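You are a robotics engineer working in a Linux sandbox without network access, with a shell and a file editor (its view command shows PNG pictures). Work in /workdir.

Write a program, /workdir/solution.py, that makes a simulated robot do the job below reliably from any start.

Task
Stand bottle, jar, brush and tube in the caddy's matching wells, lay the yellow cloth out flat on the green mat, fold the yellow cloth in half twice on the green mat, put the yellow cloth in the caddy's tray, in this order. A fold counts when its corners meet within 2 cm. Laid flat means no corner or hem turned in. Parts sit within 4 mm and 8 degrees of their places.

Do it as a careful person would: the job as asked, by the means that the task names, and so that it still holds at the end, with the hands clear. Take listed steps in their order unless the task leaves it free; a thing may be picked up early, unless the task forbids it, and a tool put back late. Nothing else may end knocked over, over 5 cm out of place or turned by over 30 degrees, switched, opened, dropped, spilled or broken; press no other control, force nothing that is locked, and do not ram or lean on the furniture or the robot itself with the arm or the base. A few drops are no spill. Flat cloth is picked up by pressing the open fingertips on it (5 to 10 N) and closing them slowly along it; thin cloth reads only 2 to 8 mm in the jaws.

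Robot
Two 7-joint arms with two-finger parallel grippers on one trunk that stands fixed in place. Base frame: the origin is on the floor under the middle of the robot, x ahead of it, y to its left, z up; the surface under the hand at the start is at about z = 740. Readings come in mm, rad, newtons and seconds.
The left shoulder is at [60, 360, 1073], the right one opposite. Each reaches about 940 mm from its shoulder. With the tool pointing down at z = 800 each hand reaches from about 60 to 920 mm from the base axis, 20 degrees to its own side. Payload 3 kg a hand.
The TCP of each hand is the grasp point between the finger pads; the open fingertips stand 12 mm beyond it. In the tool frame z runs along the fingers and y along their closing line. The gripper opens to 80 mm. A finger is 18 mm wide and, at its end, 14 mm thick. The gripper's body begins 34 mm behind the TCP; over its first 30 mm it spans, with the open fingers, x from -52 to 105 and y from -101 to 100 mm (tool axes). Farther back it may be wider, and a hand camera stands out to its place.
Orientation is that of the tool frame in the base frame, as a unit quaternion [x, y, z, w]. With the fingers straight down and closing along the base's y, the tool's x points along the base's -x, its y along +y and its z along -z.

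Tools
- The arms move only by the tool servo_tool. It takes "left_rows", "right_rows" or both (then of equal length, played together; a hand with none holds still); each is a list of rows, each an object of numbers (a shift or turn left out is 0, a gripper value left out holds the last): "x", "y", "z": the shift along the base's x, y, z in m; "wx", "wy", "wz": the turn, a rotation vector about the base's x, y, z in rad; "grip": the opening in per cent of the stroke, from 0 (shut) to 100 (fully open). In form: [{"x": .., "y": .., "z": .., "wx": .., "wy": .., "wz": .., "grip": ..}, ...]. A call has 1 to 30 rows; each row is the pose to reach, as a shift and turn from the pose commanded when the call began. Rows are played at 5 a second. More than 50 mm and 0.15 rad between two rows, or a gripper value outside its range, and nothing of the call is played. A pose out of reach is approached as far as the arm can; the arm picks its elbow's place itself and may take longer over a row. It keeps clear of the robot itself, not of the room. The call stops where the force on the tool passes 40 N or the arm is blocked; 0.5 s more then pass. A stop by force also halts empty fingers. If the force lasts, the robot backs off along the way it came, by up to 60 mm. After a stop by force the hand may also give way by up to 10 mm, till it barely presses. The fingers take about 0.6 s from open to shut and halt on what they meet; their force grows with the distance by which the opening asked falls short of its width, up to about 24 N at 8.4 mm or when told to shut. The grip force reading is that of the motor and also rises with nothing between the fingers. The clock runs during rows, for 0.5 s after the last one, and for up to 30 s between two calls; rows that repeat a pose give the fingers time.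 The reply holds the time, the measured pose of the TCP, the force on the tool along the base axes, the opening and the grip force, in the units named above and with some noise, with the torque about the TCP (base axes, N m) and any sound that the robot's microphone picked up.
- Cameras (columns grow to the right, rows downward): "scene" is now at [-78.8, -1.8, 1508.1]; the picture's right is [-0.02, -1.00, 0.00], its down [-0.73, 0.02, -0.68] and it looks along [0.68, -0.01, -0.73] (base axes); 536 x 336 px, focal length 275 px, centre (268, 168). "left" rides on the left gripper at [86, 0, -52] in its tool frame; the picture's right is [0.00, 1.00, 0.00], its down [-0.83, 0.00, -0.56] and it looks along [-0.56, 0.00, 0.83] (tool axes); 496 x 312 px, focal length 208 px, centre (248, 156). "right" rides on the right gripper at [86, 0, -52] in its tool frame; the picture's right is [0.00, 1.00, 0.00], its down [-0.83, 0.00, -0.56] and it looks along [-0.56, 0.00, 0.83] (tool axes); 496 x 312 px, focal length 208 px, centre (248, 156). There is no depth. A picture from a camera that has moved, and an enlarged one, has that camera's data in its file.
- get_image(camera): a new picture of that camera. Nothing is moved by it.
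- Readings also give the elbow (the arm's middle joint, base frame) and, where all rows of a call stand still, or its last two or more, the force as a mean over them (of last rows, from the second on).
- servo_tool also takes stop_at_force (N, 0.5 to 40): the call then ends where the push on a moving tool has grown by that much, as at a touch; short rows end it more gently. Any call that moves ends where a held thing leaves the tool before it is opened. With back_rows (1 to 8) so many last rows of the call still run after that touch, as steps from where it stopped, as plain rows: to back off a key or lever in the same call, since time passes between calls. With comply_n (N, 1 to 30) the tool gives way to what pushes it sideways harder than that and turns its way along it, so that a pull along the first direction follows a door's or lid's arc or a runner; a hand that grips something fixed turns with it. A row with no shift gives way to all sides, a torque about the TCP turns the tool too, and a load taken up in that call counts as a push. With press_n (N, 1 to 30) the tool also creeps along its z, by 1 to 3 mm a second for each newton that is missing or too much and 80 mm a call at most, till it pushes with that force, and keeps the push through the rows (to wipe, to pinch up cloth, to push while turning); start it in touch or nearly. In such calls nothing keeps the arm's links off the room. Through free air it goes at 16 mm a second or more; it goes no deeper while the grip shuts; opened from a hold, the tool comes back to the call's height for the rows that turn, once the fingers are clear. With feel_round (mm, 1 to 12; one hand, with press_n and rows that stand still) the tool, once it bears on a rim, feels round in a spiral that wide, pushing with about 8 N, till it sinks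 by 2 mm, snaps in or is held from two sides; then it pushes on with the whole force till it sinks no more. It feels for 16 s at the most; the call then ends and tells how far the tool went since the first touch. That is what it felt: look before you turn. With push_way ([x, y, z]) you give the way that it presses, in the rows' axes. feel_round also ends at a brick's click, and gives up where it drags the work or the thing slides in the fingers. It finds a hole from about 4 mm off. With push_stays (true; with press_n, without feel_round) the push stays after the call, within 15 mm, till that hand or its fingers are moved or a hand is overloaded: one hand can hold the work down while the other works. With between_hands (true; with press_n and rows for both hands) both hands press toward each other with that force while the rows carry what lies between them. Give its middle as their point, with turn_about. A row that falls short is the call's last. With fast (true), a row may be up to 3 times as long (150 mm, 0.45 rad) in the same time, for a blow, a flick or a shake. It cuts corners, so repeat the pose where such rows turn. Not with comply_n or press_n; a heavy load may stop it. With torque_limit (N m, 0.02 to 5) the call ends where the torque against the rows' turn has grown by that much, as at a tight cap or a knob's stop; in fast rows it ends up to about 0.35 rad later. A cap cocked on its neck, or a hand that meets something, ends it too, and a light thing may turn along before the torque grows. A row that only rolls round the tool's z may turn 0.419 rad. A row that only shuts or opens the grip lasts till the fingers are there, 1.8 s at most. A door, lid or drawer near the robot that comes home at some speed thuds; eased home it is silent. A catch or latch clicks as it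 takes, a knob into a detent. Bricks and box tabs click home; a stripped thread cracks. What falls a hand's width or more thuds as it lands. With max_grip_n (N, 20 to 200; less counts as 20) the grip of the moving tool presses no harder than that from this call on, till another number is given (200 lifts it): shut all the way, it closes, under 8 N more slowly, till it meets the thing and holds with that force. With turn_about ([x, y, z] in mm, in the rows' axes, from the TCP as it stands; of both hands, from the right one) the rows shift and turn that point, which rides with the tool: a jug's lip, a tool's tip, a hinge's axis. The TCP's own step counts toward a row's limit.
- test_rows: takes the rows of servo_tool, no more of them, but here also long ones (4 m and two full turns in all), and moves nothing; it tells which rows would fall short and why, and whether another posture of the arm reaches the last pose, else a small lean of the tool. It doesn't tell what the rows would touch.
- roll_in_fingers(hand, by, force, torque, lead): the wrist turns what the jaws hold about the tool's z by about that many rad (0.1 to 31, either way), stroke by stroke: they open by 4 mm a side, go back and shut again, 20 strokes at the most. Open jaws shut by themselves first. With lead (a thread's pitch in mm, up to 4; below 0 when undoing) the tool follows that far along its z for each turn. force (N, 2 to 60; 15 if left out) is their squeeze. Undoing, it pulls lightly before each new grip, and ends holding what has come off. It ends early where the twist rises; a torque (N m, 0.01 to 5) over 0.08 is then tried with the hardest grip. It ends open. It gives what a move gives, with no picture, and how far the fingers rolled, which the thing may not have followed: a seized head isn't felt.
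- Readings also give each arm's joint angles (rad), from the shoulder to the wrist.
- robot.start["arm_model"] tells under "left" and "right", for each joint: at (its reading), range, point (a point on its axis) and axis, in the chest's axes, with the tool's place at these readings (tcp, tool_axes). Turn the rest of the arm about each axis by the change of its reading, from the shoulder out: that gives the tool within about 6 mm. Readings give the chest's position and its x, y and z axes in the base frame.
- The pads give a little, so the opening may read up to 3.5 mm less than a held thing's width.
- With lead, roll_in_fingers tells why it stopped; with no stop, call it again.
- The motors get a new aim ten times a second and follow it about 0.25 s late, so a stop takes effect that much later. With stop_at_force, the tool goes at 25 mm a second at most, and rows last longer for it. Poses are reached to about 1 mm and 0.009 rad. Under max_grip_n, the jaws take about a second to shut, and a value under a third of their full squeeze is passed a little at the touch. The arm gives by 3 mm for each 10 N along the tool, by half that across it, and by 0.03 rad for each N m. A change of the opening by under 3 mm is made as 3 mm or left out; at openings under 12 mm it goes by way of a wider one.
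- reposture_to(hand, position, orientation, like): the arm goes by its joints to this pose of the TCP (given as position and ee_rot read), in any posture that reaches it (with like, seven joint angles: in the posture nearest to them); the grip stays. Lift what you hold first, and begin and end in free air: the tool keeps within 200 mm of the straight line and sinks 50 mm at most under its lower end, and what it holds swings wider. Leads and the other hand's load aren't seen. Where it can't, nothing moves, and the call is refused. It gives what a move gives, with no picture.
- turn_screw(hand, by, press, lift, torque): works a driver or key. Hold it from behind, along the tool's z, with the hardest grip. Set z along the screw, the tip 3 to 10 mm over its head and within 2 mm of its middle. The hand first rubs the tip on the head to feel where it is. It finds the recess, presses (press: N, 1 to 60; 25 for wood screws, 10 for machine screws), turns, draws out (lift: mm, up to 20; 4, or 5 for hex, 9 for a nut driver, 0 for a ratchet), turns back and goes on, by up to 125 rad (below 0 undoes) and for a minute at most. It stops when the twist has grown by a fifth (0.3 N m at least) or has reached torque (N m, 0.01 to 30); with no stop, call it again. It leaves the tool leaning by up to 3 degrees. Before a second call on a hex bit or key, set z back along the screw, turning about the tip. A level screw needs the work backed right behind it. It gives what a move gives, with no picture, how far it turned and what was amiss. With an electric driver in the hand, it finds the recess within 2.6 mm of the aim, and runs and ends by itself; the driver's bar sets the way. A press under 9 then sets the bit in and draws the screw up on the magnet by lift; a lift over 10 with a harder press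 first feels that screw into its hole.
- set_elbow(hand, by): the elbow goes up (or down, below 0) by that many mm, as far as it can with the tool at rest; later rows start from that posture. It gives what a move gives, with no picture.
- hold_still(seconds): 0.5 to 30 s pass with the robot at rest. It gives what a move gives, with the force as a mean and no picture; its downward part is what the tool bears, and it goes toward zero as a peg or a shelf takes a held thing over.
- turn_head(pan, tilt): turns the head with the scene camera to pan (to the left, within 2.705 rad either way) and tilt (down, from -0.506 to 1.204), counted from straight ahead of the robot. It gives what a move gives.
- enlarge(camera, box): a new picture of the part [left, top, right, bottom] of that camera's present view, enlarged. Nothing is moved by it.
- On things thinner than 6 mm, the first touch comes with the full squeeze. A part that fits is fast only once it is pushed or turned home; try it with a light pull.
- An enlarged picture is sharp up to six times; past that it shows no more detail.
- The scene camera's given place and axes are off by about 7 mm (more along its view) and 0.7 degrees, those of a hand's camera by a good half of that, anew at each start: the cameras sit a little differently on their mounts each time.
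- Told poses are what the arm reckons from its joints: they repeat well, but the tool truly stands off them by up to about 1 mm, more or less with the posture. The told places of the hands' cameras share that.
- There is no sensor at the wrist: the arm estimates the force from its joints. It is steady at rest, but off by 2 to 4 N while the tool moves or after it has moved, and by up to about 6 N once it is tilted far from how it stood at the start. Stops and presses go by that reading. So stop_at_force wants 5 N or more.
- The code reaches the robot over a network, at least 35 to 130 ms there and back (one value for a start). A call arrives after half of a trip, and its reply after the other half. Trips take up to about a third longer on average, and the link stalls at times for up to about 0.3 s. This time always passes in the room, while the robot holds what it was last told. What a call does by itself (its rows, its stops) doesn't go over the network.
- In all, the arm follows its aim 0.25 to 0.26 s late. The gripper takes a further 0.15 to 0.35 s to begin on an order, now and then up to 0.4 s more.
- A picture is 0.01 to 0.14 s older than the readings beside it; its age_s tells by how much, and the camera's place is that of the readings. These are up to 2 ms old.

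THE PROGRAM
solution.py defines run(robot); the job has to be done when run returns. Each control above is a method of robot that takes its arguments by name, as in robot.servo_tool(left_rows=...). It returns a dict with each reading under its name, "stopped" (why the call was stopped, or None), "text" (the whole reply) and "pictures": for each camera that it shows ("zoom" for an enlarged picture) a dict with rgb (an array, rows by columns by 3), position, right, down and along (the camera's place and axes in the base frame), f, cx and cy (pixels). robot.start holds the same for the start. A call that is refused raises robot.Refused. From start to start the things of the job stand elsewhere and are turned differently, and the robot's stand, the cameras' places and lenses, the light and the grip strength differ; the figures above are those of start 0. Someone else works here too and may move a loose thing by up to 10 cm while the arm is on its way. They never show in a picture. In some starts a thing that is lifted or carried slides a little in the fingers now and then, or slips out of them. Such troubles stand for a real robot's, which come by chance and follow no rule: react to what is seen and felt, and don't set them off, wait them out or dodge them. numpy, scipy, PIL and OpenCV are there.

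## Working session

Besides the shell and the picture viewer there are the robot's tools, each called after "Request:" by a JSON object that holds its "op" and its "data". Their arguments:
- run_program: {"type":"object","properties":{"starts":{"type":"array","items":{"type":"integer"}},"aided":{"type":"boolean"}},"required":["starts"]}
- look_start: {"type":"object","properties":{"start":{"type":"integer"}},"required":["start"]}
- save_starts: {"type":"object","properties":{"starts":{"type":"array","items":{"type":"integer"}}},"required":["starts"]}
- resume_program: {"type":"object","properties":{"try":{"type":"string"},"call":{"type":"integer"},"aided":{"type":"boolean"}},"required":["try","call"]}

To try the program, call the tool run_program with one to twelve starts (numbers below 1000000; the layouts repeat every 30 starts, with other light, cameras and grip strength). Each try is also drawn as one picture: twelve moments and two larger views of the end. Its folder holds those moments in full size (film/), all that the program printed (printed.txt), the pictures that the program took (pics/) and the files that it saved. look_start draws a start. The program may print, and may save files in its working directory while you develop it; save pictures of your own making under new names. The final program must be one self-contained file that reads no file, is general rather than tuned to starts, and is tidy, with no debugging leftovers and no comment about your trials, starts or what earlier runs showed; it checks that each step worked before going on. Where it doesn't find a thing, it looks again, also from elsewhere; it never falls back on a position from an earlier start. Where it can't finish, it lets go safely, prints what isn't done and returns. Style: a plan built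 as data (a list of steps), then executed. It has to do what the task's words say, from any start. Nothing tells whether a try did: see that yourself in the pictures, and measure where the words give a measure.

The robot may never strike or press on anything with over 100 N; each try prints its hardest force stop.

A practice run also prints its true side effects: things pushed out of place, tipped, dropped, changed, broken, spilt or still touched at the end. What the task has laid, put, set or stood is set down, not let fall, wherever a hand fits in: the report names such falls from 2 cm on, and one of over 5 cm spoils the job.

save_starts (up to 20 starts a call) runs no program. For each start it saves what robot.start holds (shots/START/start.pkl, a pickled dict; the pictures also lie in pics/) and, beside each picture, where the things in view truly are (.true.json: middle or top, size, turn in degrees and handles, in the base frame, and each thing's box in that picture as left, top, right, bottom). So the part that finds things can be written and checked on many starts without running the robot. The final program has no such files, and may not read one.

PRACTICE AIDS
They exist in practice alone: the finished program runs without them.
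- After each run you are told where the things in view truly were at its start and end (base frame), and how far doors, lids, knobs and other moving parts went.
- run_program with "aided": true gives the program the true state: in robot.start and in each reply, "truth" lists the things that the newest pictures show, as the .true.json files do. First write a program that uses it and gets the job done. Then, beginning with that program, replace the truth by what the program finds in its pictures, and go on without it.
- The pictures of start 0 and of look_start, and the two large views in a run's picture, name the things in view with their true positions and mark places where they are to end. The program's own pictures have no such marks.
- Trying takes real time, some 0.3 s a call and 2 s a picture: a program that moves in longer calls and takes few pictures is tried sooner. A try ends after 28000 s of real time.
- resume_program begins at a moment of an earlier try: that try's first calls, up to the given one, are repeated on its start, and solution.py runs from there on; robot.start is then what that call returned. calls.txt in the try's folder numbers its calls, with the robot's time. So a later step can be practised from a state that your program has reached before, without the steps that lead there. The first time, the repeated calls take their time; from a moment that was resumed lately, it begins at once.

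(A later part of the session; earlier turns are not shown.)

Request:
{"op": "run_program", "data": {"starts": [100,101,102,103,104,105,106,107,108,109,110,111]}}

```text
start 100: the program ran to its end; ended at 716 s after 376 calls; force stops 0; side effects: none; picture: runs/059_start100/film.png
truly, at the start (base frame, mm): alcohol bottle middle [477.0, 152.0, 788.0], turned -45.0 degrees; flux jar middle [481.0, 7.0, 765.0], turned -45.0 degrees; dusting brush middle [407.0, 74.0, 783.0], turned -45.0 degrees; swab tube middle [548.0, 81.0, 778.0], turned -45.0 degrees; yellow cloth middle [819.0, -204.0, 758.0], its own corners [[892.0, -138.0, 741.0], [866.0, -225.0, 741.0], [788.0, -258.0, 744.0], [729.0, -131.0, 741.0]], 21% lying open; green mat top [827.0, -191.0, 740.0], turned -45.0 degrees; caddy's tray top [481.0, 78.0, 744.0], turned -45.0 degrees; cleaning caddy middle [506.0, 103.0, 751.0], turned -45.0 degrees
truly, at the end (base frame, mm): alcohol bottle middle [524.0, 241.0, 788.0], turned -45.0 degrees; flux jar middle [568.0, 195.0, 765.0], turned -45.0 degrees; dusting brush middle [613.0, 153.0, 783.0], turned -45.0 degrees; swab tube middle [648.0, 117.0, 778.0], turned -45.0 degrees; yellow cloth middle [471.0, 81.0, 748.0], its own corners [[471.0, -19.0, 749.0], [484.0, -13.0, 751.0], [481.0, -10.0, 762.0], [463.0, -19.0, 745.0]], 27% lying open; green mat top [827.0, -191.0, 740.0], turned -45.0 degrees; caddy's tray top [481.0, 78.0, 744.0], turned -45.0 degrees; cleaning caddy middle [505.0, 103.0, 751.0], turned -45.0 degrees
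   20 s  find the mat, the caddy and the items: done
   57 s  stand the bottle in its well: done
   96 s  stand the jar in its well: done
  140 s  stand the brush in its well: done
  174 s  stand the tube in its well: done
  183 s  find the cloth: done
  286 s  lay the cloth out flat on the mat: the sides of the cloth measure 154, 254, 299, 311 mm
  326 s  lay the cloth out flat on the mat: the sides of the cloth measure 269, 281, 295, 297 mm
  392 s  lay the cloth out flat on the mat: a hem of the cloth is out of line
  483 s  lay the cloth out flat on the mat: done
  531 s  fold the cloth in half: done
  554 s  turn the strip: done
  603 s  fold the cloth in half again: done
  618 s  turn the packet: done
  691 s  put the cloth in the tray: done
  712 s  leave all items in their wells: done
All is done.

start 101: the program ran to its end; ended at 1896 s after 1015 calls; force stops 0; side effects: none; picture: runs/059_start101/film.png
truly, at the start (base frame, mm): alcohol bottle middle [477.0, 152.0, 788.0], turned -45.0 degrees; flux jar middle [481.0, 7.0, 765.0], turned -45.0 degrees; dusting brush middle [407.0, 74.0, 783.0], turned -45.0 degrees; swab tube middle [548.0, 81.0, 778.0], turned -45.0 degrees; yellow cloth middle [819.0, -204.0, 758.0], its own corners [[892.0, -138.0, 741.0], [866.0, -225.0, 741.0], [788.0, -258.0, 744.0], [729.0, -131.0, 741.0]], 21% lying open; green mat top [827.0, -191.0, 740.0], turned -45.0 degrees; caddy's tray top [481.0, 78.0, 744.0], turned -45.0 degrees; cleaning caddy middle [506.0, 103.0, 751.0], turned -45.0 degrees
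truly, at the end (base frame, mm): alcohol bottle middle [524.0, 241.0, 788.0], turned -45.0 degrees; flux jar middle [569.0, 195.0, 765.0], turned 179.0 degrees; dusting brush middle [612.0, 153.0, 783.0], turned -46.0 degrees; swab tube middle [648.0, 118.0, 778.0], turned -45.0 degrees; yellow cloth middle [479.0, 78.0, 751.0], its own corners [[472.0, -18.0, 757.0], [477.0, -20.0, 747.0], [474.0, -21.0, 748.0], [481.0, -18.0, 749.0]], 26% lying open; green mat top [827.0, -191.0, 740.0], turned -45.0 degrees; caddy's tray top [480.0, 78.0, 744.0], turned -45.0 degrees; cleaning caddy middle [505.0, 103.0, 751.0], turned -45.0 degrees
 in its well: stopped in row 9 (left hand): the held thing left the tool; the commanded pose is now the measured one
  188 s  stand the jar in its well: the jar does not stand in its well
  255 s  stand the jar in its well: done
  291 s  stand the brush in its well: done
  331 s  stand the tube in its well: done
  339 s  find the cloth: done
  435 s  lay the cloth out flat on the mat: the sides of the cloth measure 162, 254, 254, 284 mm
  475 s  lay the cloth out flat on the mat: the sides of the cloth measure 221, 238, 286, 292 mm
  504 s  lay the cloth out flat on the mat: the sides of the cloth measure 224, 247, 280, 289 mm
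  546 s  lay the cloth out flat on the mat: the sides of the cloth measure 248, 269, 291, 300 mm
  597 s  lay the cloth out flat on the mat: the sides of the cloth measure 249, 267, 288, 291 mm
  639 s  lay the cloth out flat on the mat: the sides of the cloth measure 237, 257, 257, 292 mm
  680 s  lay the cloth out flat on the mat: the sides of the cloth measure 236, 257, 282, 282 mm
  762 s  lay the cloth out flat on the mat: the sides of the cloth measure 170, 295, 380, 449 mm
  801 s  lay the cloth out flat on the mat: the sides of the cloth measure 166, 302, 314, 399 mm
  900 s  lay the cloth out flat on the mat: the sides of the cloth measure 165, 248, 282, 286 mm
  997 s  lay the cloth out flat on the mat: the cloth has no four straight edges
 1041 s  lay the cloth out flat on the mat: the sides of the cloth measure 218, 238, 262, 307 mm
 1106 s  lay the cloth out flat on the mat: the sides of the cloth measure 241, 246, 275, 298 mm
 1188 s  lay the cloth out flat on the mat: an arm fell short of its aim
 1208 s  lay the cloth out flat on the mat: the sides of the cloth measure 53, 178, 204, 267 mm
 1298 s  lay the cloth out flat on the mat: the sides of the cloth measure 96, 146, 249, 275 mm
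 1386 s  lay the cloth out flat on the mat: the sides of the cloth measure 103, 264, 279, 293 mm
 1480 s  lay the cloth out flat on the mat: the cloth has no four straight edges
 1519 s  lay the cloth out flat on the mat: the sides of the cloth measure 240, 262, 271, 301 mm
 1585 s  lay the cloth out flat on the mat: a corner of the cloth is turned in
 1670 s  lay the cloth out flat on the mat: done
 1716 s  fold the cloth in half: done
 1738 s  turn the strip: done
 1786 s  fold the cloth in half again: done
 1800 s  turn the packet: done
 1873 s  put the cloth in the tray: done
 1893 s  leave all items in their wells: done
All is done.

start 102: the program ran to its end; ended at 961 s after 518 calls; force stops 0; side effects: none; picture: runs/059_start102/film.png
truly, at the start (base frame, mm): alcohol bottle middle [477.0, 152.0, 788.0], turned -45.0 degrees; flux jar middle [481.0, 7.0, 765.0], turned -45.0 degrees; dusting brush middle [407.0, 74.0, 783.0], turned -45.0 degrees; swab tube middle [548.0, 81.0, 778.0], turned -45.0 degrees; yellow cloth middle [819.0, -204.0, 758.0], its own corners [[892.0, -138.0, 741.0], [866.0, -225.0, 741.0], [788.0, -258.0, 744.0], [729.0, -131.0, 741.0]], 21% lying open; green mat top [827.0, -191.0, 740.0], turned -45.0 degrees; caddy's tray top [481.0, 78.0, 744.0], turned -45.0 degrees; cleaning caddy middle [506.0, 103.0, 751.0], turned -45.0 degrees
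truly, at the end (base frame, mm): alcohol bottle middle [524.0, 239.0, 788.0], turned -45.0 degrees; flux jar middle [570.0, 194.0, 765.0], turned -45.0 degrees; dusting brush middle [612.0, 152.0, 783.0], turned -45.0 degrees; swab tube middle [649.0, 116.0, 778.0], turned -45.0 degrees; yellow cloth middle [478.0, 75.0, 751.0], its own corners [[483.0, -17.0, 755.0], [482.0, -21.0, 746.0], [484.0, -21.0, 747.0], [484.0, -20.0, 751.0]], 25% lying open; green mat top [827.0, -191.0, 740.0], turned -45.0 degrees; caddy's tray top [481.0, 78.0, 744.0], turned -45.0 degrees; cleaning caddy middle [506.0, 103.0, 751.0], turned -45.0 degrees
   21 s  find the mat, the caddy and the items: done
   59 s  stand the bottle in its well: done
   97 s  stand the jar in its well: done
  134 s  stand the brush in its well: done
  172 s  stand the tube in its well: done
  184 s  find the cloth: done
  319 s  lay the cloth out flat on the mat: the sides of the cloth measure 162, 238, 270, 298 mm
  361 s  lay the cloth out flat on the mat: the sides of the cloth measure 273, 283, 288, 291 mm
  415 s  lay the cloth out flat on the mat: a hem of the cloth is out of line
  513 s  lay the cloth out flat on the mat: a corner of the cloth is turned in
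  518 s  lay the cloth out flat on the mat: a corner of the cloth is turned in
  584 s  lay the cloth out flat on the mat: the sides of the cloth measure 270, 285, 288, 296 mm
  624 s  lay the cloth out flat on the mat: the sides of the cloth measure 275, 280, 280, 294 mm
  679 s  lay the cloth out flat on the mat: a corner of the cloth is turned in
  727 s  lay the cloth out flat on the mat: done
  774 s  fold the cloth in half: done
  795 s  turn the strip: done
  844 s  fold the cloth in half again: done
  860 s  turn the packet: done
  936 s  put the cloth in the tray: done
  957 s  leave all items in their wells: done
All is done.

start 103: the program ran to its end; ended at 1475 s after 795 calls; force stops 0; side effects: none; picture: runs/059_start103/film.png
truly, at the start (base frame, mm): alcohol bottle middle [442.0, 187.0, 788.0], turned -45.0 degrees; flux jar middle [445.0, 42.0, 765.0], turned -45.0 degrees; dusting brush middle [371.0, 110.0, 783.0], turned -45.0 degrees; swab tube middle [513.0, 117.0, 778.0], turned -45.0 degrees; yellow cloth middle [784.0, -168.0, 758.0], its own corners [[857.0, -103.0, 741.0], [831.0, -190.0, 741.0], [752.0, -223.0, 744.0], [694.0, -95.0, 741.0]], 21% lying open; green mat top [792.0, -156.0, 740.0], turned -45.0 degrees; caddy's tray top [445.0, 113.0, 744.0], turned -45.0 degrees; cleaning caddy middle [470.0, 138.0, 751.0], turned -45.0 degrees
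truly, at the end (base frame, mm): alcohol bottle middle [488.0, 274.0, 788.0], turned -45.0 degrees; flux jar middle [534.0, 229.0, 765.0], turned -45.0 degrees; dusting brush middle [577.0, 186.0, 783.0], turned -45.0 degrees; swab tube middle [613.0, 150.0, 778.0], turned -45.0 degrees; yellow cloth middle [439.0, 110.0, 751.0], its own corners [[445.0, 14.0, 746.0], [449.0, 20.0, 748.0], [447.0, 20.0, 751.0], [441.0, 11.0, 746.0]], 27% lying open; green mat top [792.0, -156.0, 740.0], turned -45.0 degrees; caddy's tray top [445.0, 113.0, 744.0], turned -45.0 degrees; cleaning caddy middle [470.0, 138.0, 751.0], turned -45.0 degrees
   20 s  find the mat, the caddy and the items: done
   59 s  stand the bottle in its well: done
  106 s  stand the jar in its well: done
  146 s  stand the brush in its well: done
  189 s  stand the tube in its well: done
  199 s  find the cloth: done
  292 s  lay the cloth out flat on the mat: the sides of the cloth measure 201, 249, 294, 321 mm
  392 s  lay the cloth out flat on the mat: the sides of the cloth measure 171, 187, 257, 273 mm
  448 s  lay the cloth out flat on the mat: a hem of the cloth is out of line
  522 s  lay the cloth out flat on the mat: the sides of the cloth measure 273, 286, 292, 292 mm
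  564 s  lay the cloth out flat on the mat: done
  610 s  fold the cloth in half: done
  632 s  turn the strip: done
  681 s  fold the cloth in half again: done
  695 s  turn the packet: done
  777 s  put the cloth in the tray: the corners of the cloth do not meet
  782 s  turn the packet: the cloth does not lie wholly on the mat
  784 s  fold the cloth in half again: the sides of the cloth measure 148, 150, 163, 164 mm
  785 s  turn the strip: the sides of the cloth measure 149, 149, 163, 163 mm
  787 s  fold the cloth in half: the sides of the cloth measure 148, 149, 161, 165 mm
  789 s  lay the cloth out flat on the mat: the sides of the cloth measure 148, 150, 162, 164 mm
  816 s  lay the cloth out flat on the mat: a tip of the cloth lies out of reach
  840 s  lay the cloth out flat on the mat: the sides of the cloth measure 71, 169, 202, 257 mm
  952 s  lay the cloth out flat on the mat: the cloth has no four straight edges
 1076 s  lay the cloth out flat on the mat: the sides of the cloth measure 227, 244, 259, 316 mm
 1119 s  lay the cloth out flat on the mat: a hem of the cloth is out of line
 1135 s  lay the cloth out flat on the mat: a corner of the cloth is turned in
 1236 s  lay the cloth out flat on the mat: done
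 1288 s  fold the cloth in half: done
 1308 s  turn the strip: done
 1358 s  fold the cloth in half again: done
 1373 s  turn the packet: done
 1452 s  put the cloth in the tray: done
 1472 s  leave all items in their wells: done
All is done.

start 104: the program ran to its end; ended at 647 s after 335 calls; force stops 0; side effects: none; picture: runs/059_start104/film.png
truly, at the start (base frame, mm): alcohol bottle middle [477.0, 152.0, 788.0], turned -45.0 degrees; flux jar middle [481.0, 7.0, 765.0], turned -45.0 degrees; dusting brush middle [407.0, 74.0, 783.0], turned -45.0 degrees; swab tube middle [548.0, 81.0, 778.0], turned -45.0 degrees; yellow cloth middle [819.0, -204.0, 758.0], its own corners [[892.0, -138.0, 741.0], [866.0, -225.0, 741.0], [788.0, -258.0, 744.0], [729.0, -131.0, 741.0]], 21% lying open; green mat top [827.0, -191.0, 740.0], turned -45.0 degrees; caddy's tray top [481.0, 78.0, 744.0], turned -45.0 degrees; cleaning caddy middle [506.0, 103.0, 751.0], turned -45.0 degrees
truly, at the end (base frame, mm): alcohol bottle middle [525.0, 239.0, 788.0], turned -45.0 degrees; flux jar middle [569.0, 194.0, 765.0], turned -45.0 degrees; dusting brush middle [613.0, 151.0, 783.0], turned -45.0 degrees; swab tube middle [648.0, 116.0, 778.0], turned -45.0 degrees; yellow cloth middle [474.0, 71.0, 750.0], its own corners [[468.0, -21.0, 746.0], [472.0, -24.0, 747.0], [470.0, -22.0, 750.0], [466.0, -18.0, 745.0]], 25% lying open; green mat top [827.0, -191.0, 740.0], turned -45.0 degrees; caddy's tray top [481.0, 78.0, 744.0], turned -45.0 degrees; cleaning caddy middle [506.0, 103.0, 751.0], turned -45.0 degrees
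   21 s  find the mat, the caddy and the items: done
   58 s  stand the bottle in its well: done
   97 s  stand the jar in its well: done
  134 s  stand the brush in its well: done
  171 s  stand the tube in its well: done
  181 s  find the cloth: done
  283 s  lay the cloth out flat on the mat: the cloth has no four straight edges
  325 s  lay the cloth out flat on the mat: the sides of the cloth measure 252, 278, 298, 306 mm
  366 s  lay the cloth out flat on the mat: a corner of the cloth is turned in
  410 s  lay the cloth out flat on the mat: done
  458 s  fold the cloth in half: done
  481 s  turn the strip: done
  532 s  fold the cloth in half again: done
  547 s  turn the packet: done
  622 s  put the cloth in the tray: done
  643 s  leave all items in their wells: done
All is done.

start 105: the program ran to its end; ended at 1531 s after 785 calls; force stops 0; side effects: none; picture: runs/059_start105/film.png
truly, at the start (base frame, mm): alcohol bottle middle [442.0, 187.0, 788.0], turned -45.0 degrees; flux jar middle [445.0, 42.0, 765.0], turned -45.0 degrees; dusting brush middle [371.0, 110.0, 783.0], turned -45.0 degrees; swab tube middle [513.0, 117.0, 778.0], turned -45.0 degrees; yellow cloth middle [784.0, -168.0, 758.0], its own corners [[857.0, -103.0, 741.0], [831.0, -190.0, 741.0], [752.0, -223.0, 744.0], [694.0, -95.0, 741.0]], 21% lying open; green mat top [792.0, -156.0, 740.0], turned -45.0 degrees; caddy's tray top [445.0, 113.0, 744.0], turned -45.0 degrees; cleaning caddy middle [470.0, 138.0, 751.0], turned -45.0 degrees
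truly, at the end (base frame, mm): alcohol bottle middle [489.0, 275.0, 788.0], turned -45.0 degrees; flux jar middle [535.0, 230.0, 765.0], turned -45.0 degrees; dusting brush middle [576.0, 187.0, 783.0], turned -45.0 degrees; swab tube middle [612.0, 150.0, 778.0], turned -45.0 degrees; yellow cloth middle [441.0, 108.0, 751.0], its own corners [[442.0, 15.0, 754.0], [442.0, 14.0, 745.0], [440.0, 13.0, 746.0], [444.0, 15.0, 752.0]], 25% lying open; green mat top [792.0, -156.0, 740.0], turned -45.0 degrees; caddy's tray top [445.0, 113.0, 744.0], turned -45.0 degrees; cleaning caddy middle [470.0, 138.0, 751.0], turned -45.0 degrees
   22 s  find the mat, the caddy and the items: done
   62 s  stand the bottle in its well: done
  114 s  stand the jar in its well: done
  155 s  stand the brush in its well: done
  199 s  stand the tube in its well: done
  208 s  find the cloth: done
  306 s  lay the cloth out flat on the mat: the sides of the cloth measure 54, 211, 298, 309 mm
  403 s  lay the cloth out flat on the mat: the cloth has no four straight edges
  500 s  lay the cloth out flat on the mat: the cloth has no four straight edges
  569 s  lay the cloth out flat on the mat: the sides of the cloth measure 155, 228, 242, 283 mm
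  609 s  lay the cloth out flat on the mat: the sides of the cloth measure 140, 282, 296, 303 mm
  664 s  lay the cloth out flat on the mat: the sides of the cloth measure 206, 267, 275, 284 mm
  706 s  lay the cloth out flat on the mat: the sides of the cloth measure 209, 262, 276, 297 mm
  760 s  lay the cloth out flat on the mat: the sides of the cloth measure 218, 266, 275, 286 mm
  800 s  lay the cloth out flat on the mat: the cloth has no four straight edges
  854 s  lay the cloth out flat on the mat: the sides of the cloth measure 227, 275, 276, 286 mm
  897 s  lay the cloth out flat on the mat: the sides of the cloth measure 269, 284, 290, 297 mm
  974 s  lay the cloth out flat on the mat: the sides of the cloth measure 264, 278, 287, 298 mm
 1073 s  lay the cloth out flat on the mat: the cloth has no four straight edges
 1117 s  lay the cloth out flat on the mat: a hem of the cloth is out of line
 1179 s  lay the cloth out flat on the mat: the sides of the cloth measure 275, 283, 287, 288 mm
 1286 s  lay the cloth out flat on the mat: done
 1334 s  fold the cloth in half: done
 1358 s  turn the strip: done
 1408 s  fold the cloth in half again: done
 1423 s  turn the packet: done
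 1506 s  put the cloth in the tray: done
 1527 s  leave all items in their wells: done
All is done.

start 106: the program ran to its end; ended at 4040 s after 2156 calls; force stops 1, the hardest at 40 N; side effects: none; picture: runs/059_start106/film.png
truly, at the start (base frame, mm): alcohol bottle middle [477.0, 152.0, 788.0], turned -45.0 degrees; flux jar middle [481.0, 7.0, 765.0], turned -45.0 degrees; dusting brush middle [407.0, 74.0, 783.0], turned -45.0 degrees; swab tube middle [548.0, 81.0, 778.0], turned -45.0 degrees; yellow cloth middle [819.0, -204.0, 758.0], its own corners [[892.0, -138.0, 741.0], [866.0, -225.0, 741.0], [788.0, -258.0, 744.0], [729.0, -131.0, 741.0]], 21% lying open; green mat top [827.0, -191.0, 740.0], turned -45.0 degrees; caddy's tray top [481.0, 78.0, 744.0], turned -45.0 degrees; cleaning caddy middle [506.0, 103.0, 751.0], turned -45.0 degrees
truly, at the end (base frame, mm): alcohol bottle middle [522.0, 240.0, 788.0], turned -45.0 degrees; flux jar middle [569.0, 194.0, 765.0], turned -45.0 degrees; dusting brush middle [612.0, 152.0, 783.0], turned -45.0 degrees; swab tube middle [647.0, 117.0, 778.0], turned -45.0 degrees; yellow cloth middle [716.0, -104.0, 743.0], its own corners [[740.0, 36.0, 745.0], [533.0, -100.0, 750.0], [717.0, -304.0, 741.0], [891.0, -93.0, 741.0]], 84% lying open; green mat top [827.0, -191.0, 740.0], turned -45.0 degrees; caddy's tray top [481.0, 78.0, 744.0], turned -45.0 degrees; cleaning caddy middle [505.0, 103.0, 751.0], turned -45.0 degrees
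t
 2588 s  fold the cloth in half: the cloth does not lie wholly on the mat
 2589 s  lay the cloth out flat on the mat: the sides of the cloth measure 155, 159, 282, 299 mm
 2694 s  lay the cloth out flat on the mat: the sides of the cloth measure 146, 156, 181, 354 mm
 2796 s  lay the cloth out flat on the mat: the sides of the cloth measure 189, 191, 223, 267 mm
 2906 s  lay the cloth out flat on the mat: the sides of the cloth measure 254, 258, 295, 302 mm
 3000 s  lay the cloth out flat on the mat: the cloth has no four straight edges
 3037 s  lay the cloth out flat on the mat: an arm fell short of its aim
 3058 s  lay the cloth out flat on the mat: the sides of the cloth measure 149, 154, 168, 193 mm
 3131 s  lay the cloth out flat on the mat: the cloth slipped out of the fingers
 3149 s  lay the cloth out flat on the mat: the sides of the cloth measure 130, 154, 164, 277 mm
 3257 s  lay the cloth out flat on the mat: the sides of the cloth measure 189, 218, 256, 289 mm
 3312 s  lay the cloth out flat on the mat: a corner of the cloth is turned in
 3361 s  lay the cloth out flat on the mat: a corner of the cloth is turned in
 3404 s  lay the cloth out flat on the mat: a corner of the cloth is turned in
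 3438 s  lay the cloth out flat on the mat: the cloth does not lie wholly on the mat
 3438 s  lay the cloth out flat on the mat: the cloth lies out of reach
 3444 s  lay the cloth out flat on the mat: the cloth does not lie wholly on the mat
 3534 s  lay the cloth out flat on the mat: the sides of the cloth measure 160, 253, 270, 282 mm
 3568 s  lay the cloth out flat on the mat: the cloth slipped out of the fingers
 3588 s  lay the cloth out flat on the mat: the sides of the cloth measure 142, 147, 249, 280 mm
 3727 s  lay the cloth out flat on the mat: the sides of the cloth measure 213, 239, 296, 300 mm
 3819 s  lay the cloth out flat on the mat: the cloth has no four straight edges
 3863 s  lay the cloth out flat on the mat: the sides of the cloth measure 224, 263, 279, 299 mm
 3931 s  lay the cloth out flat on the mat: the sides of the cloth measure 209, 253, 280, 289 mm
 3973 s  lay the cloth out flat on the mat: the sides of the cloth measure 252, 264, 270, 293 mm
 4037 s  lay the cloth out flat on the mat: the sides of the cloth measure 246, 261, 287, 291 mm
Not done: lay the cloth out flat on the mat; fold the cloth in half; turn the strip; fold the cloth in half again; turn the packet; put the cloth in the tray; leave all items in their wells

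start 107: the program ran to its end; ended at 2302 s after 1225 calls; force stops 2, the hardest at 40 N; side effects: none; picture: runs/059_start107/film.png
truly, at the start (base frame, mm): alcohol bottle middle [407.0, 223.0, 788.0], turned -45.0 degrees; flux jar middle [410.0, 78.0, 765.0], turned -45.0 degrees; dusting brush middle [336.0, 145.0, 783.0], turned -45.0 degrees; swab tube middle [477.0, 152.0, 778.0], turned -45.0 degrees; yellow cloth middle [749.0, -133.0, 758.0], its own corners [[822.0, -68.0, 741.0], [795.0, -154.0, 741.0], [717.0, -187.0, 744.0], [659.0, -60.0, 741.0]], 21% lying open; green mat top [757.0, -120.0, 740.0], turned -45.0 degrees; caddy's tray top [410.0, 148.0, 744.0], turned -45.0 degrees; cleaning caddy middle [435.0, 173.0, 751.0], turned -45.0 degrees
truly, at the end (base frame, mm): alcohol bottle middle [453.0, 310.0, 788.0], turned -45.0 degrees; flux jar middle [498.0, 265.0, 765.0], turned -45.0 degrees; dusting brush middle [541.0, 222.0, 783.0], turned -45.0 degrees; swab tube middle [577.0, 186.0, 778.0], turned -45.0 degrees; yellow cloth middle [407.0, 143.0, 751.0], its own corners [[405.0, 52.0, 753.0], [404.0, 43.0, 745.0], [405.0, 46.0, 749.0], [411.0, 51.0, 752.0]], 26% lying open; green mat top [757.0, -120.0, 740.0], turned -45.0 degrees; caddy's tray top [410.0, 149.0, 744.0], turned -45.0 degrees; cleaning caddy middle [435.0, 173.0, 751.0], turned -45.0 degrees
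 the mat: the sides of the cloth measure 275, 275, 284, 290 mm
  821 s  lay the cloth out flat on the mat: the cloth lies in pleats
  858 s  lay the cloth out flat on the mat: done
  906 s  fold the cloth in half: done
  927 s  turn the strip: done
  959 s  fold the cloth in half again: a layer of the hem lies short of the others
  969 s  turn the strip: the cloth does not lie wholly on the mat
  971 s  fold the cloth in half: the sides of the cloth measure 157, 161, 289, 291 mm
  972 s  lay the cloth out flat on the mat: the sides of the cloth measure 157, 160, 289, 291 mm
 1065 s  lay the cloth out flat on the mat: the sides of the cloth measure 127, 259, 303, 333 mm
 1105 s  lay the cloth out flat on the mat: a corner of the cloth is turned in
 1167 s  lay the cloth out flat on the mat: a corner of the cloth is turned in
 1210 s  lay the cloth out flat on the mat: the sides of the cloth measure 252, 284, 288, 295 mm
 1271 s  lay the cloth out flat on the mat: the cloth does not lie wholly on the mat
 1313 s  lay the cloth out flat on the mat: the sides of the cloth measure 268, 282, 283, 288 mm
 1367 s  lay the cloth out flat on the mat: the sides of the cloth measure 263, 282, 287, 289 mm
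 1409 s  lay the cloth out flat on the mat: done
 1484 s  fold the cloth in half: done
 1506 s  turn the strip: done
 1554 s  fold the cloth in half again: done
 1569 s  turn the packet: done
 1628 s  put the cloth in the tray: a layer of the hem slipped out of the fingers
 1658 s  turn the packet: the sides of the cloth measure 103, 159, 159, 171 mm
 1660 s  fold the cloth in half again: the sides of the cloth measure 102, 159, 160, 172 mm
 1662 s  turn the strip: the sides of the cloth measure 103, 159, 159, 172 mm
 1663 s  fold the cloth in half: the sides of the cloth measure 102, 159, 160, 172 mm
 1665 s  lay the cloth out flat on the mat: the sides of the cloth measure 103, 159, 159, 172 mm
 1775 s  lay the cloth out flat on the mat: the sides of the cloth measure 68, 268, 291, 310 mm
 1828 s  lay the cloth out flat on the mat: the sides of the cloth measure 251, 270, 273, 287 mm
 1930 s  lay the cloth out flat on the mat: the sides of the cloth measure 251, 272, 273, 277 mm
 2064 s  lay the cloth out flat on the mat: done
 2110 s  fold the cloth in half: done
 2134 s  turn the strip: done
 2184 s  fold the cloth in half again: done
 2198 s  turn the packet: done
 2273 s  put the cloth in the tray: done
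 2295 s  leave all items in their wells: done
All is done.

start 108: the program ran to its end; ended at 757 s after 413 calls; force stops 0; side effects: none; picture: runs/059_start108/film.png
truly, at the start (base frame, mm): alcohol bottle middle [407.0, 223.0, 788.0], turned -45.0 degrees; flux jar middle [410.0, 78.0, 765.0], turned -45.0 degrees; dusting brush middle [336.0, 145.0, 783.0], turned -45.0 degrees; swab tube middle [477.0, 152.0, 778.0], turned -45.0 degrees; yellow cloth middle [749.0, -133.0, 758.0], its own corners [[822.0, -68.0, 741.0], [795.0, -154.0, 741.0], [717.0, -187.0, 744.0], [659.0, -60.0, 741.0]], 21% lying open; green mat top [757.0, -120.0, 740.0], turned -45.0 degrees; caddy's tray top [410.0, 148.0, 744.0], turned -45.0 degrees; cleaning caddy middle [435.0, 173.0, 751.0], turned -45.0 degrees
truly, at the end (base frame, mm): alcohol bottle middle [453.0, 309.0, 788.0], turned -45.0 degrees; flux jar middle [499.0, 265.0, 765.0], turned -45.0 degrees; dusting brush middle [542.0, 221.0, 783.0], turned -45.0 degrees; swab tube middle [577.0, 187.0, 778.0], turned -45.0 degrees; yellow cloth middle [405.0, 145.0, 751.0], its own corners [[401.0, 50.0, 748.0], [413.0, 51.0, 751.0], [408.0, 56.0, 757.0], [404.0, 46.0, 745.0]], 26% lying open; green mat top [757.0, -120.0, 740.0], turned -45.0 degrees; caddy's tray top [410.0, 148.0, 744.0], turned -45.0 degrees; cleaning caddy middle [435.0, 173.0, 751.0], turned -45.0 degrees
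   23 s  find the mat, the caddy and the items: done
   68 s  stand the bottle in its well: done
  104 s  stand the jar in its well: done
  145 s  stand the brush in its well: done
  186 s  stand the tube in its well: done
  196 s  find the cloth: done
  313 s  lay the cloth out flat on the mat: the sides of the cloth measure 155, 237, 275, 283 mm
  353 s  lay the cloth out flat on the mat: the sides of the cloth measure 223, 260, 266, 289 mm
  426 s  lay the cloth out flat on the mat: the sides of the cloth measure 255, 280, 288, 293 mm
  512 s  lay the cloth out flat on the mat: a corner of the cloth is turned in
  518 s  lay the cloth out flat on the mat: done
  566 s  fold the cloth in half: done
  589 s  turn the strip: done
  638 s  fold the cloth in half again: done
  652 s  turn the packet: done
  730 s  put the cloth in the tray: done
  752 s  leave all items in their wells: done
All is done.

start 109: the program ran to its end; ended at 578 s after 316 calls; force stops 0; side effects: none; picture: runs/059_start109/film.png
truly, at the start (base frame, mm): alcohol bottle middle [442.0, 187.0, 788.0], turned -45.0 degrees; flux jar middle [445.0, 42.0, 765.0], turned -45.0 degrees; dusting brush middle [371.0, 110.0, 783.0], turned -45.0 degrees; swab tube middle [513.0, 117.0, 778.0], turned -45.0 degrees; yellow cloth middle [784.0, -168.0, 758.0], its own corners [[857.0, -103.0, 741.0], [831.0, -190.0, 741.0], [752.0, -223.0, 744.0], [694.0, -95.0, 741.0]], 21% lying open; green mat top [792.0, -156.0, 740.0], turned -45.0 degrees; caddy's tray top [445.0, 113.0, 744.0], turned -45.0 degrees; cleaning caddy middle [470.0, 138.0, 751.0], turned -45.0 degrees
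truly, at the end (base frame, mm): alcohol bottle middle [488.0, 276.0, 788.0], turned -46.0 degrees; flux jar middle [533.0, 229.0, 765.0], turned -45.0 degrees; dusting brush middle [576.0, 187.0, 783.0], turned -45.0 degrees; swab tube middle [612.0, 153.0, 778.0], turned -45.0 degrees; yellow cloth middle [430.0, 110.0, 751.0], its own corners [[433.0, 23.0, 745.0], [431.0, 19.0, 745.0], [442.0, 16.0, 749.0], [434.0, 19.0, 755.0]], 25% lying open; green mat top [792.0, -156.0, 740.0], turned -45.0 degrees; caddy's tray top [445.0, 113.0, 744.0], turned -45.0 degrees; cleaning caddy middle [470.0, 138.0, 751.0], turned -45.0 degrees
   22 s  find the mat, the caddy and the items: done
   60 s  stand the bottle in its well: done
  106 s  stand the jar in its well: done
  146 s  stand the brush in its well: done
  188 s  stand the tube in its well: done
  196 s  find the cloth: done
  291 s  lay the cloth out flat on the mat: the cloth has no four straight edges
  346 s  lay the cloth out flat on the mat: done
  392 s  fold the cloth in half: done
  414 s  turn the strip: done
  462 s  fold the cloth in half again: done
  476 s  turn the packet: done
  555 s  put the cloth in the tray: done
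  575 s  leave all items in their wells: done
All is done.

start 110: the program ran to its end; ended at 702 s after 374 calls; force stops 0; side effects: none; picture: runs/059_start110/film.png
truly, at the start (base frame, mm): alcohol bottle middle [477.0, 152.0, 788.0], turned -45.0 degrees; flux jar middle [481.0, 7.0, 765.0], turned -45.0 degrees; dusting brush middle [407.0, 74.0, 783.0], turned -45.0 degrees; swab tube middle [548.0, 81.0, 778.0], turned -45.0 degrees; yellow cloth middle [819.0, -204.0, 758.0], its own corners [[892.0, -138.0, 741.0], [866.0, -225.0, 741.0], [788.0, -258.0, 744.0], [729.0, -131.0, 741.0]], 21% lying open; green mat top [827.0, -191.0, 740.0], turned -45.0 degrees; caddy's tray top [481.0, 78.0, 744.0], turned -45.0 degrees; cleaning caddy middle [506.0, 103.0, 751.0], turned -45.0 degrees
truly, at the end (base frame, mm): alcohol bottle middle [523.0, 242.0, 788.0], turned -45.0 degrees; flux jar middle [568.0, 195.0, 765.0], turned -45.0 degrees; dusting brush middle [612.0, 153.0, 783.0], turned -45.0 degrees; swab tube middle [648.0, 118.0, 778.0], turned -45.0 degrees; yellow cloth middle [476.0, 72.0, 750.0], its own corners [[465.0, -26.0, 752.0], [474.0, -21.0, 747.0], [477.0, -21.0, 754.0], [473.0, -19.0, 755.0]], 27% lying open; green mat top [827.0, -191.0, 740.0], turned -45.0 degrees; caddy's tray top [481.0, 79.0, 744.0], turned -45.0 degrees; cleaning caddy middle [505.0, 103.0, 751.0], turned -45.0 degrees
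   21 s  find the mat, the caddy and the items: done
   60 s  stand the bottle in its well: done
  101 s  stand the jar in its well: done
  148 s  stand the brush in its well: done
  183 s  stand the tube in its well: done
  192 s  find the cloth: done
  302 s  lay the cloth out flat on the mat: the cloth has no four straight edges
  355 s  lay the cloth out flat on the mat: the sides of the cloth measure 261, 289, 298, 298 mm
  409 s  lay the cloth out flat on the mat: a corner of the cloth is turned in
  409 s  lay the cloth out flat on the mat: the cloth lies out of reach
  414 s  lay the cloth out flat on the mat: a corner of the cloth is turned in
  466 s  lay the cloth out flat on the mat: done
  514 s  fold the cloth in half: done
  537 s  turn the strip: done
  586 s  fold the cloth in half again: done
  601 s  turn the packet: done
  676 s  put the cloth in the tray: done
  697 s  leave all items in their wells: done
All is done.

start 111: the program ran to its end; ended at 757 s after 420 calls; force stops 0; side effects: none; picture: runs/059_start111/film.png
truly, at the start (base frame, mm): alcohol bottle middle [477.0, 152.0, 788.0], turned -45.0 degrees; flux jar middle [481.0, 7.0, 765.0], turned -45.0 degrees; dusting brush middle [407.0, 74.0, 783.0], turned -45.0 degrees; swab tube middle [548.0, 81.0, 778.0], turned -45.0 degrees; yellow cloth middle [819.0, -204.0, 758.0], its own corners [[892.0, -138.0, 741.0], [866.0, -225.0, 741.0], [788.0, -258.0, 744.0], [729.0, -131.0, 741.0]], 21% lying open; green mat top [827.0, -191.0, 740.0], turned -45.0 degrees; caddy's tray top [481.0, 78.0, 744.0], turned -45.0 degrees; cleaning caddy middle [506.0, 103.0, 751.0], turned -45.0 degrees
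truly, at the end (base frame, mm): alcohol bottle middle [523.0, 240.0, 788.0], turned -45.0 degrees; flux jar middle [570.0, 192.0, 765.0], turned -45.0 degrees; dusting brush middle [612.0, 152.0, 783.0], turned -45.0 degrees; swab tube middle [646.0, 116.0, 778.0], turned -45.0 degrees; yellow cloth middle [479.0, 68.0, 750.0], its own corners [[480.0, -23.0, 745.0], [475.0, -21.0, 745.0], [470.0, -24.0, 758.0], [475.0, -24.0, 749.0]], 26% lying open; green mat top [827.0, -191.0, 740.0], turned -45.0 degrees; caddy's tray top [481.0, 78.0, 744.0], turned -45.0 degrees; cleaning caddy middle [505.0, 103.0, 751.0], turned -45.0 degrees
   21 s  find the mat, the caddy and the items: done
   56 s  stand the bottle in its well: done
   93 s  stand the jar in its well: done
  129 s  stand the brush in its well: done
  163 s  stand the tube in its well: done
  173 s  find the cloth: done
  289 s  lay the cloth out flat on the mat: the cloth has no four straight edges
  328 s  lay the cloth out flat on the mat: the sides of the cloth measure 148, 302, 324, 328 mm
  370 s  lay the cloth out flat on the mat: the sides of the cloth measure 272, 277, 279, 286 mm
  399 s  lay the cloth out flat on the mat: the sides of the cloth measure 270, 280, 290, 293 mm
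  403 s  lay the cloth out flat on the mat: the cloth lies out of reach
  410 s  lay the cloth out flat on the mat: the sides of the cloth measure 268, 280, 290, 293 mm
  449 s  lay the cloth out flat on the mat: the sides of the cloth measure 268, 271, 295, 299 mm
  477 s  lay the cloth out flat on the mat: the sides of the cloth measure 266, 281, 291, 291 mm
  533 s  lay the cloth out flat on the mat: done
  579 s  fold the cloth in half: done
  600 s  turn the strip: done
  647 s  fold the cloth in half again: done
  661 s  turn the packet: done
  734 s  put the cloth in the tray: done
  753 s  leave all items in their wells: done
All is done.
```

```bash
cd /workdir; ls runs/059_start100 runs/059_start100/pics | head -30; cat > dev/ends.py <<'EOF'
# dev/ends.py: pairwise corner distances from the replies (pasted)
import numpy as np,sys
E={100:[[471,-19,749],[484,-13,751],[481,-10,762],[463,-19,745]],101:[[472,-18,757],[477,-20,747],[474,-21,748],[481,-18,749]],102:[[483,-17,755],[482,-21,746],[484,-21,747],[484,-20,751]],103:[[445,14,746],[449,20,748],[447,20,751],[441,11,746]],104:[[468,-21,746],[472,-24,747],[470,-22,750],[466,-18,745]],105:[[442,15,754],[442,14,745],[440,13,746],[444,15,752]],107:[[405,52,753],[404,43,745],[405,46,749],[411,51,752]],108:[[401,50,748],[413,51,751],[408,56,757],[404,46,745]],109:[[433,23,745],[431,19,745],[442,16,749],[434,19,755]],110:[[465,-26,752],[474,-21,747],[477,-21,754],[473,-19,755]],111:[[480,-23,745],[475,-21,745],[470,-24,758],[475,-24,749]]}
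for s,c in E.items():
    c=np.array(c,float); d=np.linalg.norm(c[:,None]-c,axis=2); print(s,d.max().round(1),np.linalg.norm(c[:,None,:2]-c[:,:2],axis=2).max().round(1))
EOF
python dev/ends.py; cat runs/059_start106/printed.txt; cat runs/059_start101/printed.txt | head -8; head -22 runs/059_start107/printed.txt
```

```text
runs/059_start100:
calls.txt
film
film.png
pics
printed.txt
solution.py

runs/059_start100/pics:
000_left.json
000_left.png
000_right.json
000_right.png
000_scene.json
000_scene.png
002_scene.json
002_scene.png
004_right.json
004_right.png
006_right.json
006_right.png
010_left.json
010_left.png
011_left.json
011_left.png
014_left.json
014_left.png
016_left.json
016_left.png
019_left.json
100 26.3 21.8
101 12.0 9.0
102 9.9 4.1
103 12.2 12.0
104 8.7 8.5
105 9.1 4.5
107 12.7 10.6
108 16.1 12.0
109 12.1 11.4
110 13.2 13.0
111 16.4 10.0
   20 s  find the mat, the caddy and the items: done
   56 s  stand the bottle in its well: done
   96 s  stand the jar in its well: done
  138 s  stand the brush in its well: done
  171 s  stand the tube in its well: done
  181 s  find the cloth: done
  245 s  lay the cloth out flat on the mat: the cloth slipped out of the fingers
  265 s  lay the cloth out flat on the mat: the sides of the cloth measure 108, 154, 171, 203 mm
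  406 s  lay the cloth out flat on the mat: the sides of the cloth measure 41, 220, 250, 302 mm
  522 s  lay the cloth out flat on the mat: the cloth has no four straight edges
  577 s  lay the cloth out flat on the mat: a corner of the cloth is turned in
  626 s  lay the cloth out flat on the mat: a corner of the cloth is turned in
  669 s  lay the cloth out flat on the mat: done
  754 s  fold the cloth in half: the hem could not be gripped
  762 s  lay the cloth out flat on the mat: the cloth does not lie wholly on the mat
  811 s  lay the cloth out flat on the mat: the cloth slipped out of the fingers
  832 s  lay the cloth out flat on the mat: the sides of the cloth measure 132, 203, 209, 260 mm
  933 s  lay the cloth out flat on the mat: the sides of the cloth measure 212, 247, 319, 370 mm
 1027 s  lay the cloth out flat on the mat: the sides of the cloth measure 50, 289, 305, 396 mm
 1049 s  lay the cloth out flat on the mat: the cloth slipped out of the fingers
 1069 s  lay the cloth out flat on the mat: the sides of the cloth measure 83, 137, 272, 284 mm
 1123 s  lay the cloth out flat on the mat: a tip of the cloth lies out of reach
 1134 s  lay the cloth out flat on the mat: the sides of the cloth measure 95, 137, 222, 368 mm
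 1198 s  lay the cloth out flat on the mat: a tip of the cloth lies out of reach
 1222 s  lay the cloth out flat on the mat: the sides of the cloth measure 89, 146, 153, 167 mm
 1247 s  lay the cloth out flat on the mat: a tip of the cloth lies out of reach
 1268 s  lay the cloth out flat on the mat: the sides of the cloth measure 118, 126, 136, 219 mm
 1386 s  lay the cloth out flat on the mat: the sides of the cloth measure 171, 181, 246, 369 mm
 1508 s  lay the cloth out flat on the mat: the sides of the cloth measure 149, 288, 309, 310 mm
 1608 s  lay the cloth out flat on the mat: the cloth has no four straight edges
 1660 s  lay the cloth out flat on the mat: a tip of the cloth lies out of reach
 1674 s  lay the cloth out flat on the mat: the sides of the cloth measure 164, 218, 275, 334 mm
 1716 s  lay the cloth out flat on the mat: the cloth has no four straight edges
 1760 s  lay the cloth out flat on the mat: the sides of the cloth measure 189, 252, 283, 303 mm
 1804 s  lay the cloth out flat on the mat: the sides of the cloth measure 220, 237, 300, 325 mm
 1858 s  lay the cloth out flat on the mat: the sides of the cloth measure 207, 276, 308, 316 mm
 1996 s  lay the cloth out flat on the mat: the sides of the cloth measure 133, 157, 241, 370 mm
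 2053 s  lay the cloth out flat on the mat: a tip of the cloth lies out of reach
 2067 s  lay the cloth out flat on the mat: the sides of the cloth measure 99, 152, 301, 384 mm
 2124 s  lay the cloth out flat on the mat: a tip of the cloth lies out of reach
 2136 s  lay the cloth out flat on the mat: the sides of the cloth measure 102, 188, 264, 364 mm
 2284 s  lay the cloth out flat on the mat: the cloth has no four straight edges
 2326 s  lay the cloth out flat on the mat: a corner of the cloth is turned in
 2366 s  lay the cloth out flat on the mat: the cloth lies in pleats
 2409 s  lay the cloth out flat on the mat: a corner of the cloth is turned in
 2433 s  lay the cloth out flat on the mat: a corner of the cloth is turned in
 2478 s  lay the cloth out flat on the mat: done
 2526 s  fold the cloth in half: done
 2547 s  turn the strip: done
 2577 s  fold the cloth in half again: a layer of the hem lies short of the others
 2586 s  turn the strip: the cloth does not lie wholly on the mat
 2588 s  fold the cloth in half: the cloth does not lie wholly on the mat
 2589 s  lay the cloth out flat on the mat: the sides of the cloth measure 155, 159, 282, 299 mm
 2694 s  lay the cloth out flat on the mat: the sides of the cloth measure 146, 156, 181, 354 mm
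 2796 s  lay the cloth out flat on the mat: the sides of the cloth measure 189, 191, 223, 267 mm
 2906 s  lay the cloth out flat on the mat: the sides of the cloth measure 254, 258, 295, 302 mm
 3000 s  lay the cloth out flat on the mat: the cloth has no four straight edges
 3037 s  lay the cloth out flat on the mat: an arm fell short of its aim
 3058 s  lay the cloth out flat on the mat: the sides of the cloth measure 149, 154, 168, 193 mm
 3131 s  lay the cloth out flat on the mat: the cloth slipped out of the fingers
 3149 s  lay the cloth out flat on the mat: the sides of the cloth measure 130, 154, 164, 277 mm
 3257 s  lay the cloth out flat on the mat: the sides of the cloth measure 189, 218, 256, 289 mm
 3312 s  lay the cloth out flat on the mat: a corner of the cloth is turned in
 3361 s  lay the cloth out flat on the mat: a corner of the cloth is turned in
 3404 s  lay the cloth out flat on the mat: a corner of the cloth is turned in
 3438 s  lay the cloth out flat on the mat: the cloth does not lie wholly on the mat
 3438 s  lay the cloth out flat on the mat: the cloth lies out of reach
 3444 s  lay the cloth out flat on the mat: the cloth does not lie wholly on the mat
 3534 s  lay the cloth out flat on the mat: the sides of the cloth measure 160, 253, 270, 282 mm
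 3568 s  lay the cloth out flat on the mat: the cloth slipped out of the fingers
 3588 s  lay the cloth out flat on the mat: the sides of the cloth measure 142, 147, 249, 280 mm
 3727 s  lay the cloth out flat on the mat: the sides of the cloth measure 213, 239, 296, 300 mm
 3819 s  lay the cloth out flat on the mat: the cloth has no four straight edges
 3863 s  lay the cloth out flat on the mat: the sides of the cloth measure 224, 263, 279, 299 mm
 3931 s  lay the cloth out flat on the mat: the sides of the cloth measure 209, 253, 280, 289 mm
 3973 s  lay the cloth out flat on the mat: the sides of the cloth measure 252, 264, 270, 293 mm
 4037 s  lay the cloth out flat on the mat: the sides of the cloth measure 246, 261, 287, 291 mm
Not done: lay the cloth out flat on the mat; fold the cloth in half; turn the strip; fold the cloth in half again; turn the packet; put the cloth in the tray; leave all items in their wells
   20 s  find the mat, the caddy and the items: done
   42 s  stand the bottle in its well: stopped in row 6 (left hand): the held thing left the tool; the commanded pose is now the measured one
   52 s  stand the bottle in its well: the bottle does not stand in its well
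   89 s  stand the bottle in its well: done
  111 s  stand the jar in its well: stopped in row 9 (left hand): the held thing left the tool; the commanded pose is now the measured one
  188 s  stand the jar in its well: the jar does not stand in its well
  255 s  stand the jar in its well: done
  291 s  stand the brush in its well: done
   21 s  find the mat, the caddy and the items: done
   60 s  stand the bottle in its well: done
  106 s  stand the jar in its well: done
  145 s  stand the brush in its well: done
  187 s  stand the tube in its well: done
  196 s  find the cloth: done
  253 s  lay the cloth out flat on the mat: a tip of the cloth lies out of reach
  268 s  lay the cloth out flat on the mat: the sides of the cloth measure 193, 209, 240, 285 mm
  364 s  lay the cloth out flat on the mat: the sides of the cloth measure 128, 142, 260, 276 mm
  458 s  lay the cloth out flat on the mat: the cloth has no four straight edges
  499 s  lay the cloth out flat on the mat: the sides of the cloth measure 247, 275, 284, 286 mm
  588 s  lay the cloth out flat on the mat: the sides of the cloth measure 275, 283, 284, 293 mm
  648 s  lay the cloth out flat on the mat: the sides of the cloth measure 275, 285, 288, 294 mm
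  675 s  lay the cloth out flat on the mat: the sides of the cloth measure 275, 287, 291, 292 mm
  720 s  lay the cloth out flat on the mat: the cloth lies in pleats
  781 s  lay the cloth out flat on the mat: the sides of the cloth measure 275, 275, 284, 290 mm
  821 s  lay the cloth out flat on the mat: the cloth lies in pleats
  858 s  lay the cloth out flat on the mat: done
  906 s  fold the cloth in half: done
  927 s  turn the strip: done
  959 s  fold the cloth in half again: a layer of the hem lies short of the others
  969 s  turn the strip: the cloth does not lie wholly on the mat
```

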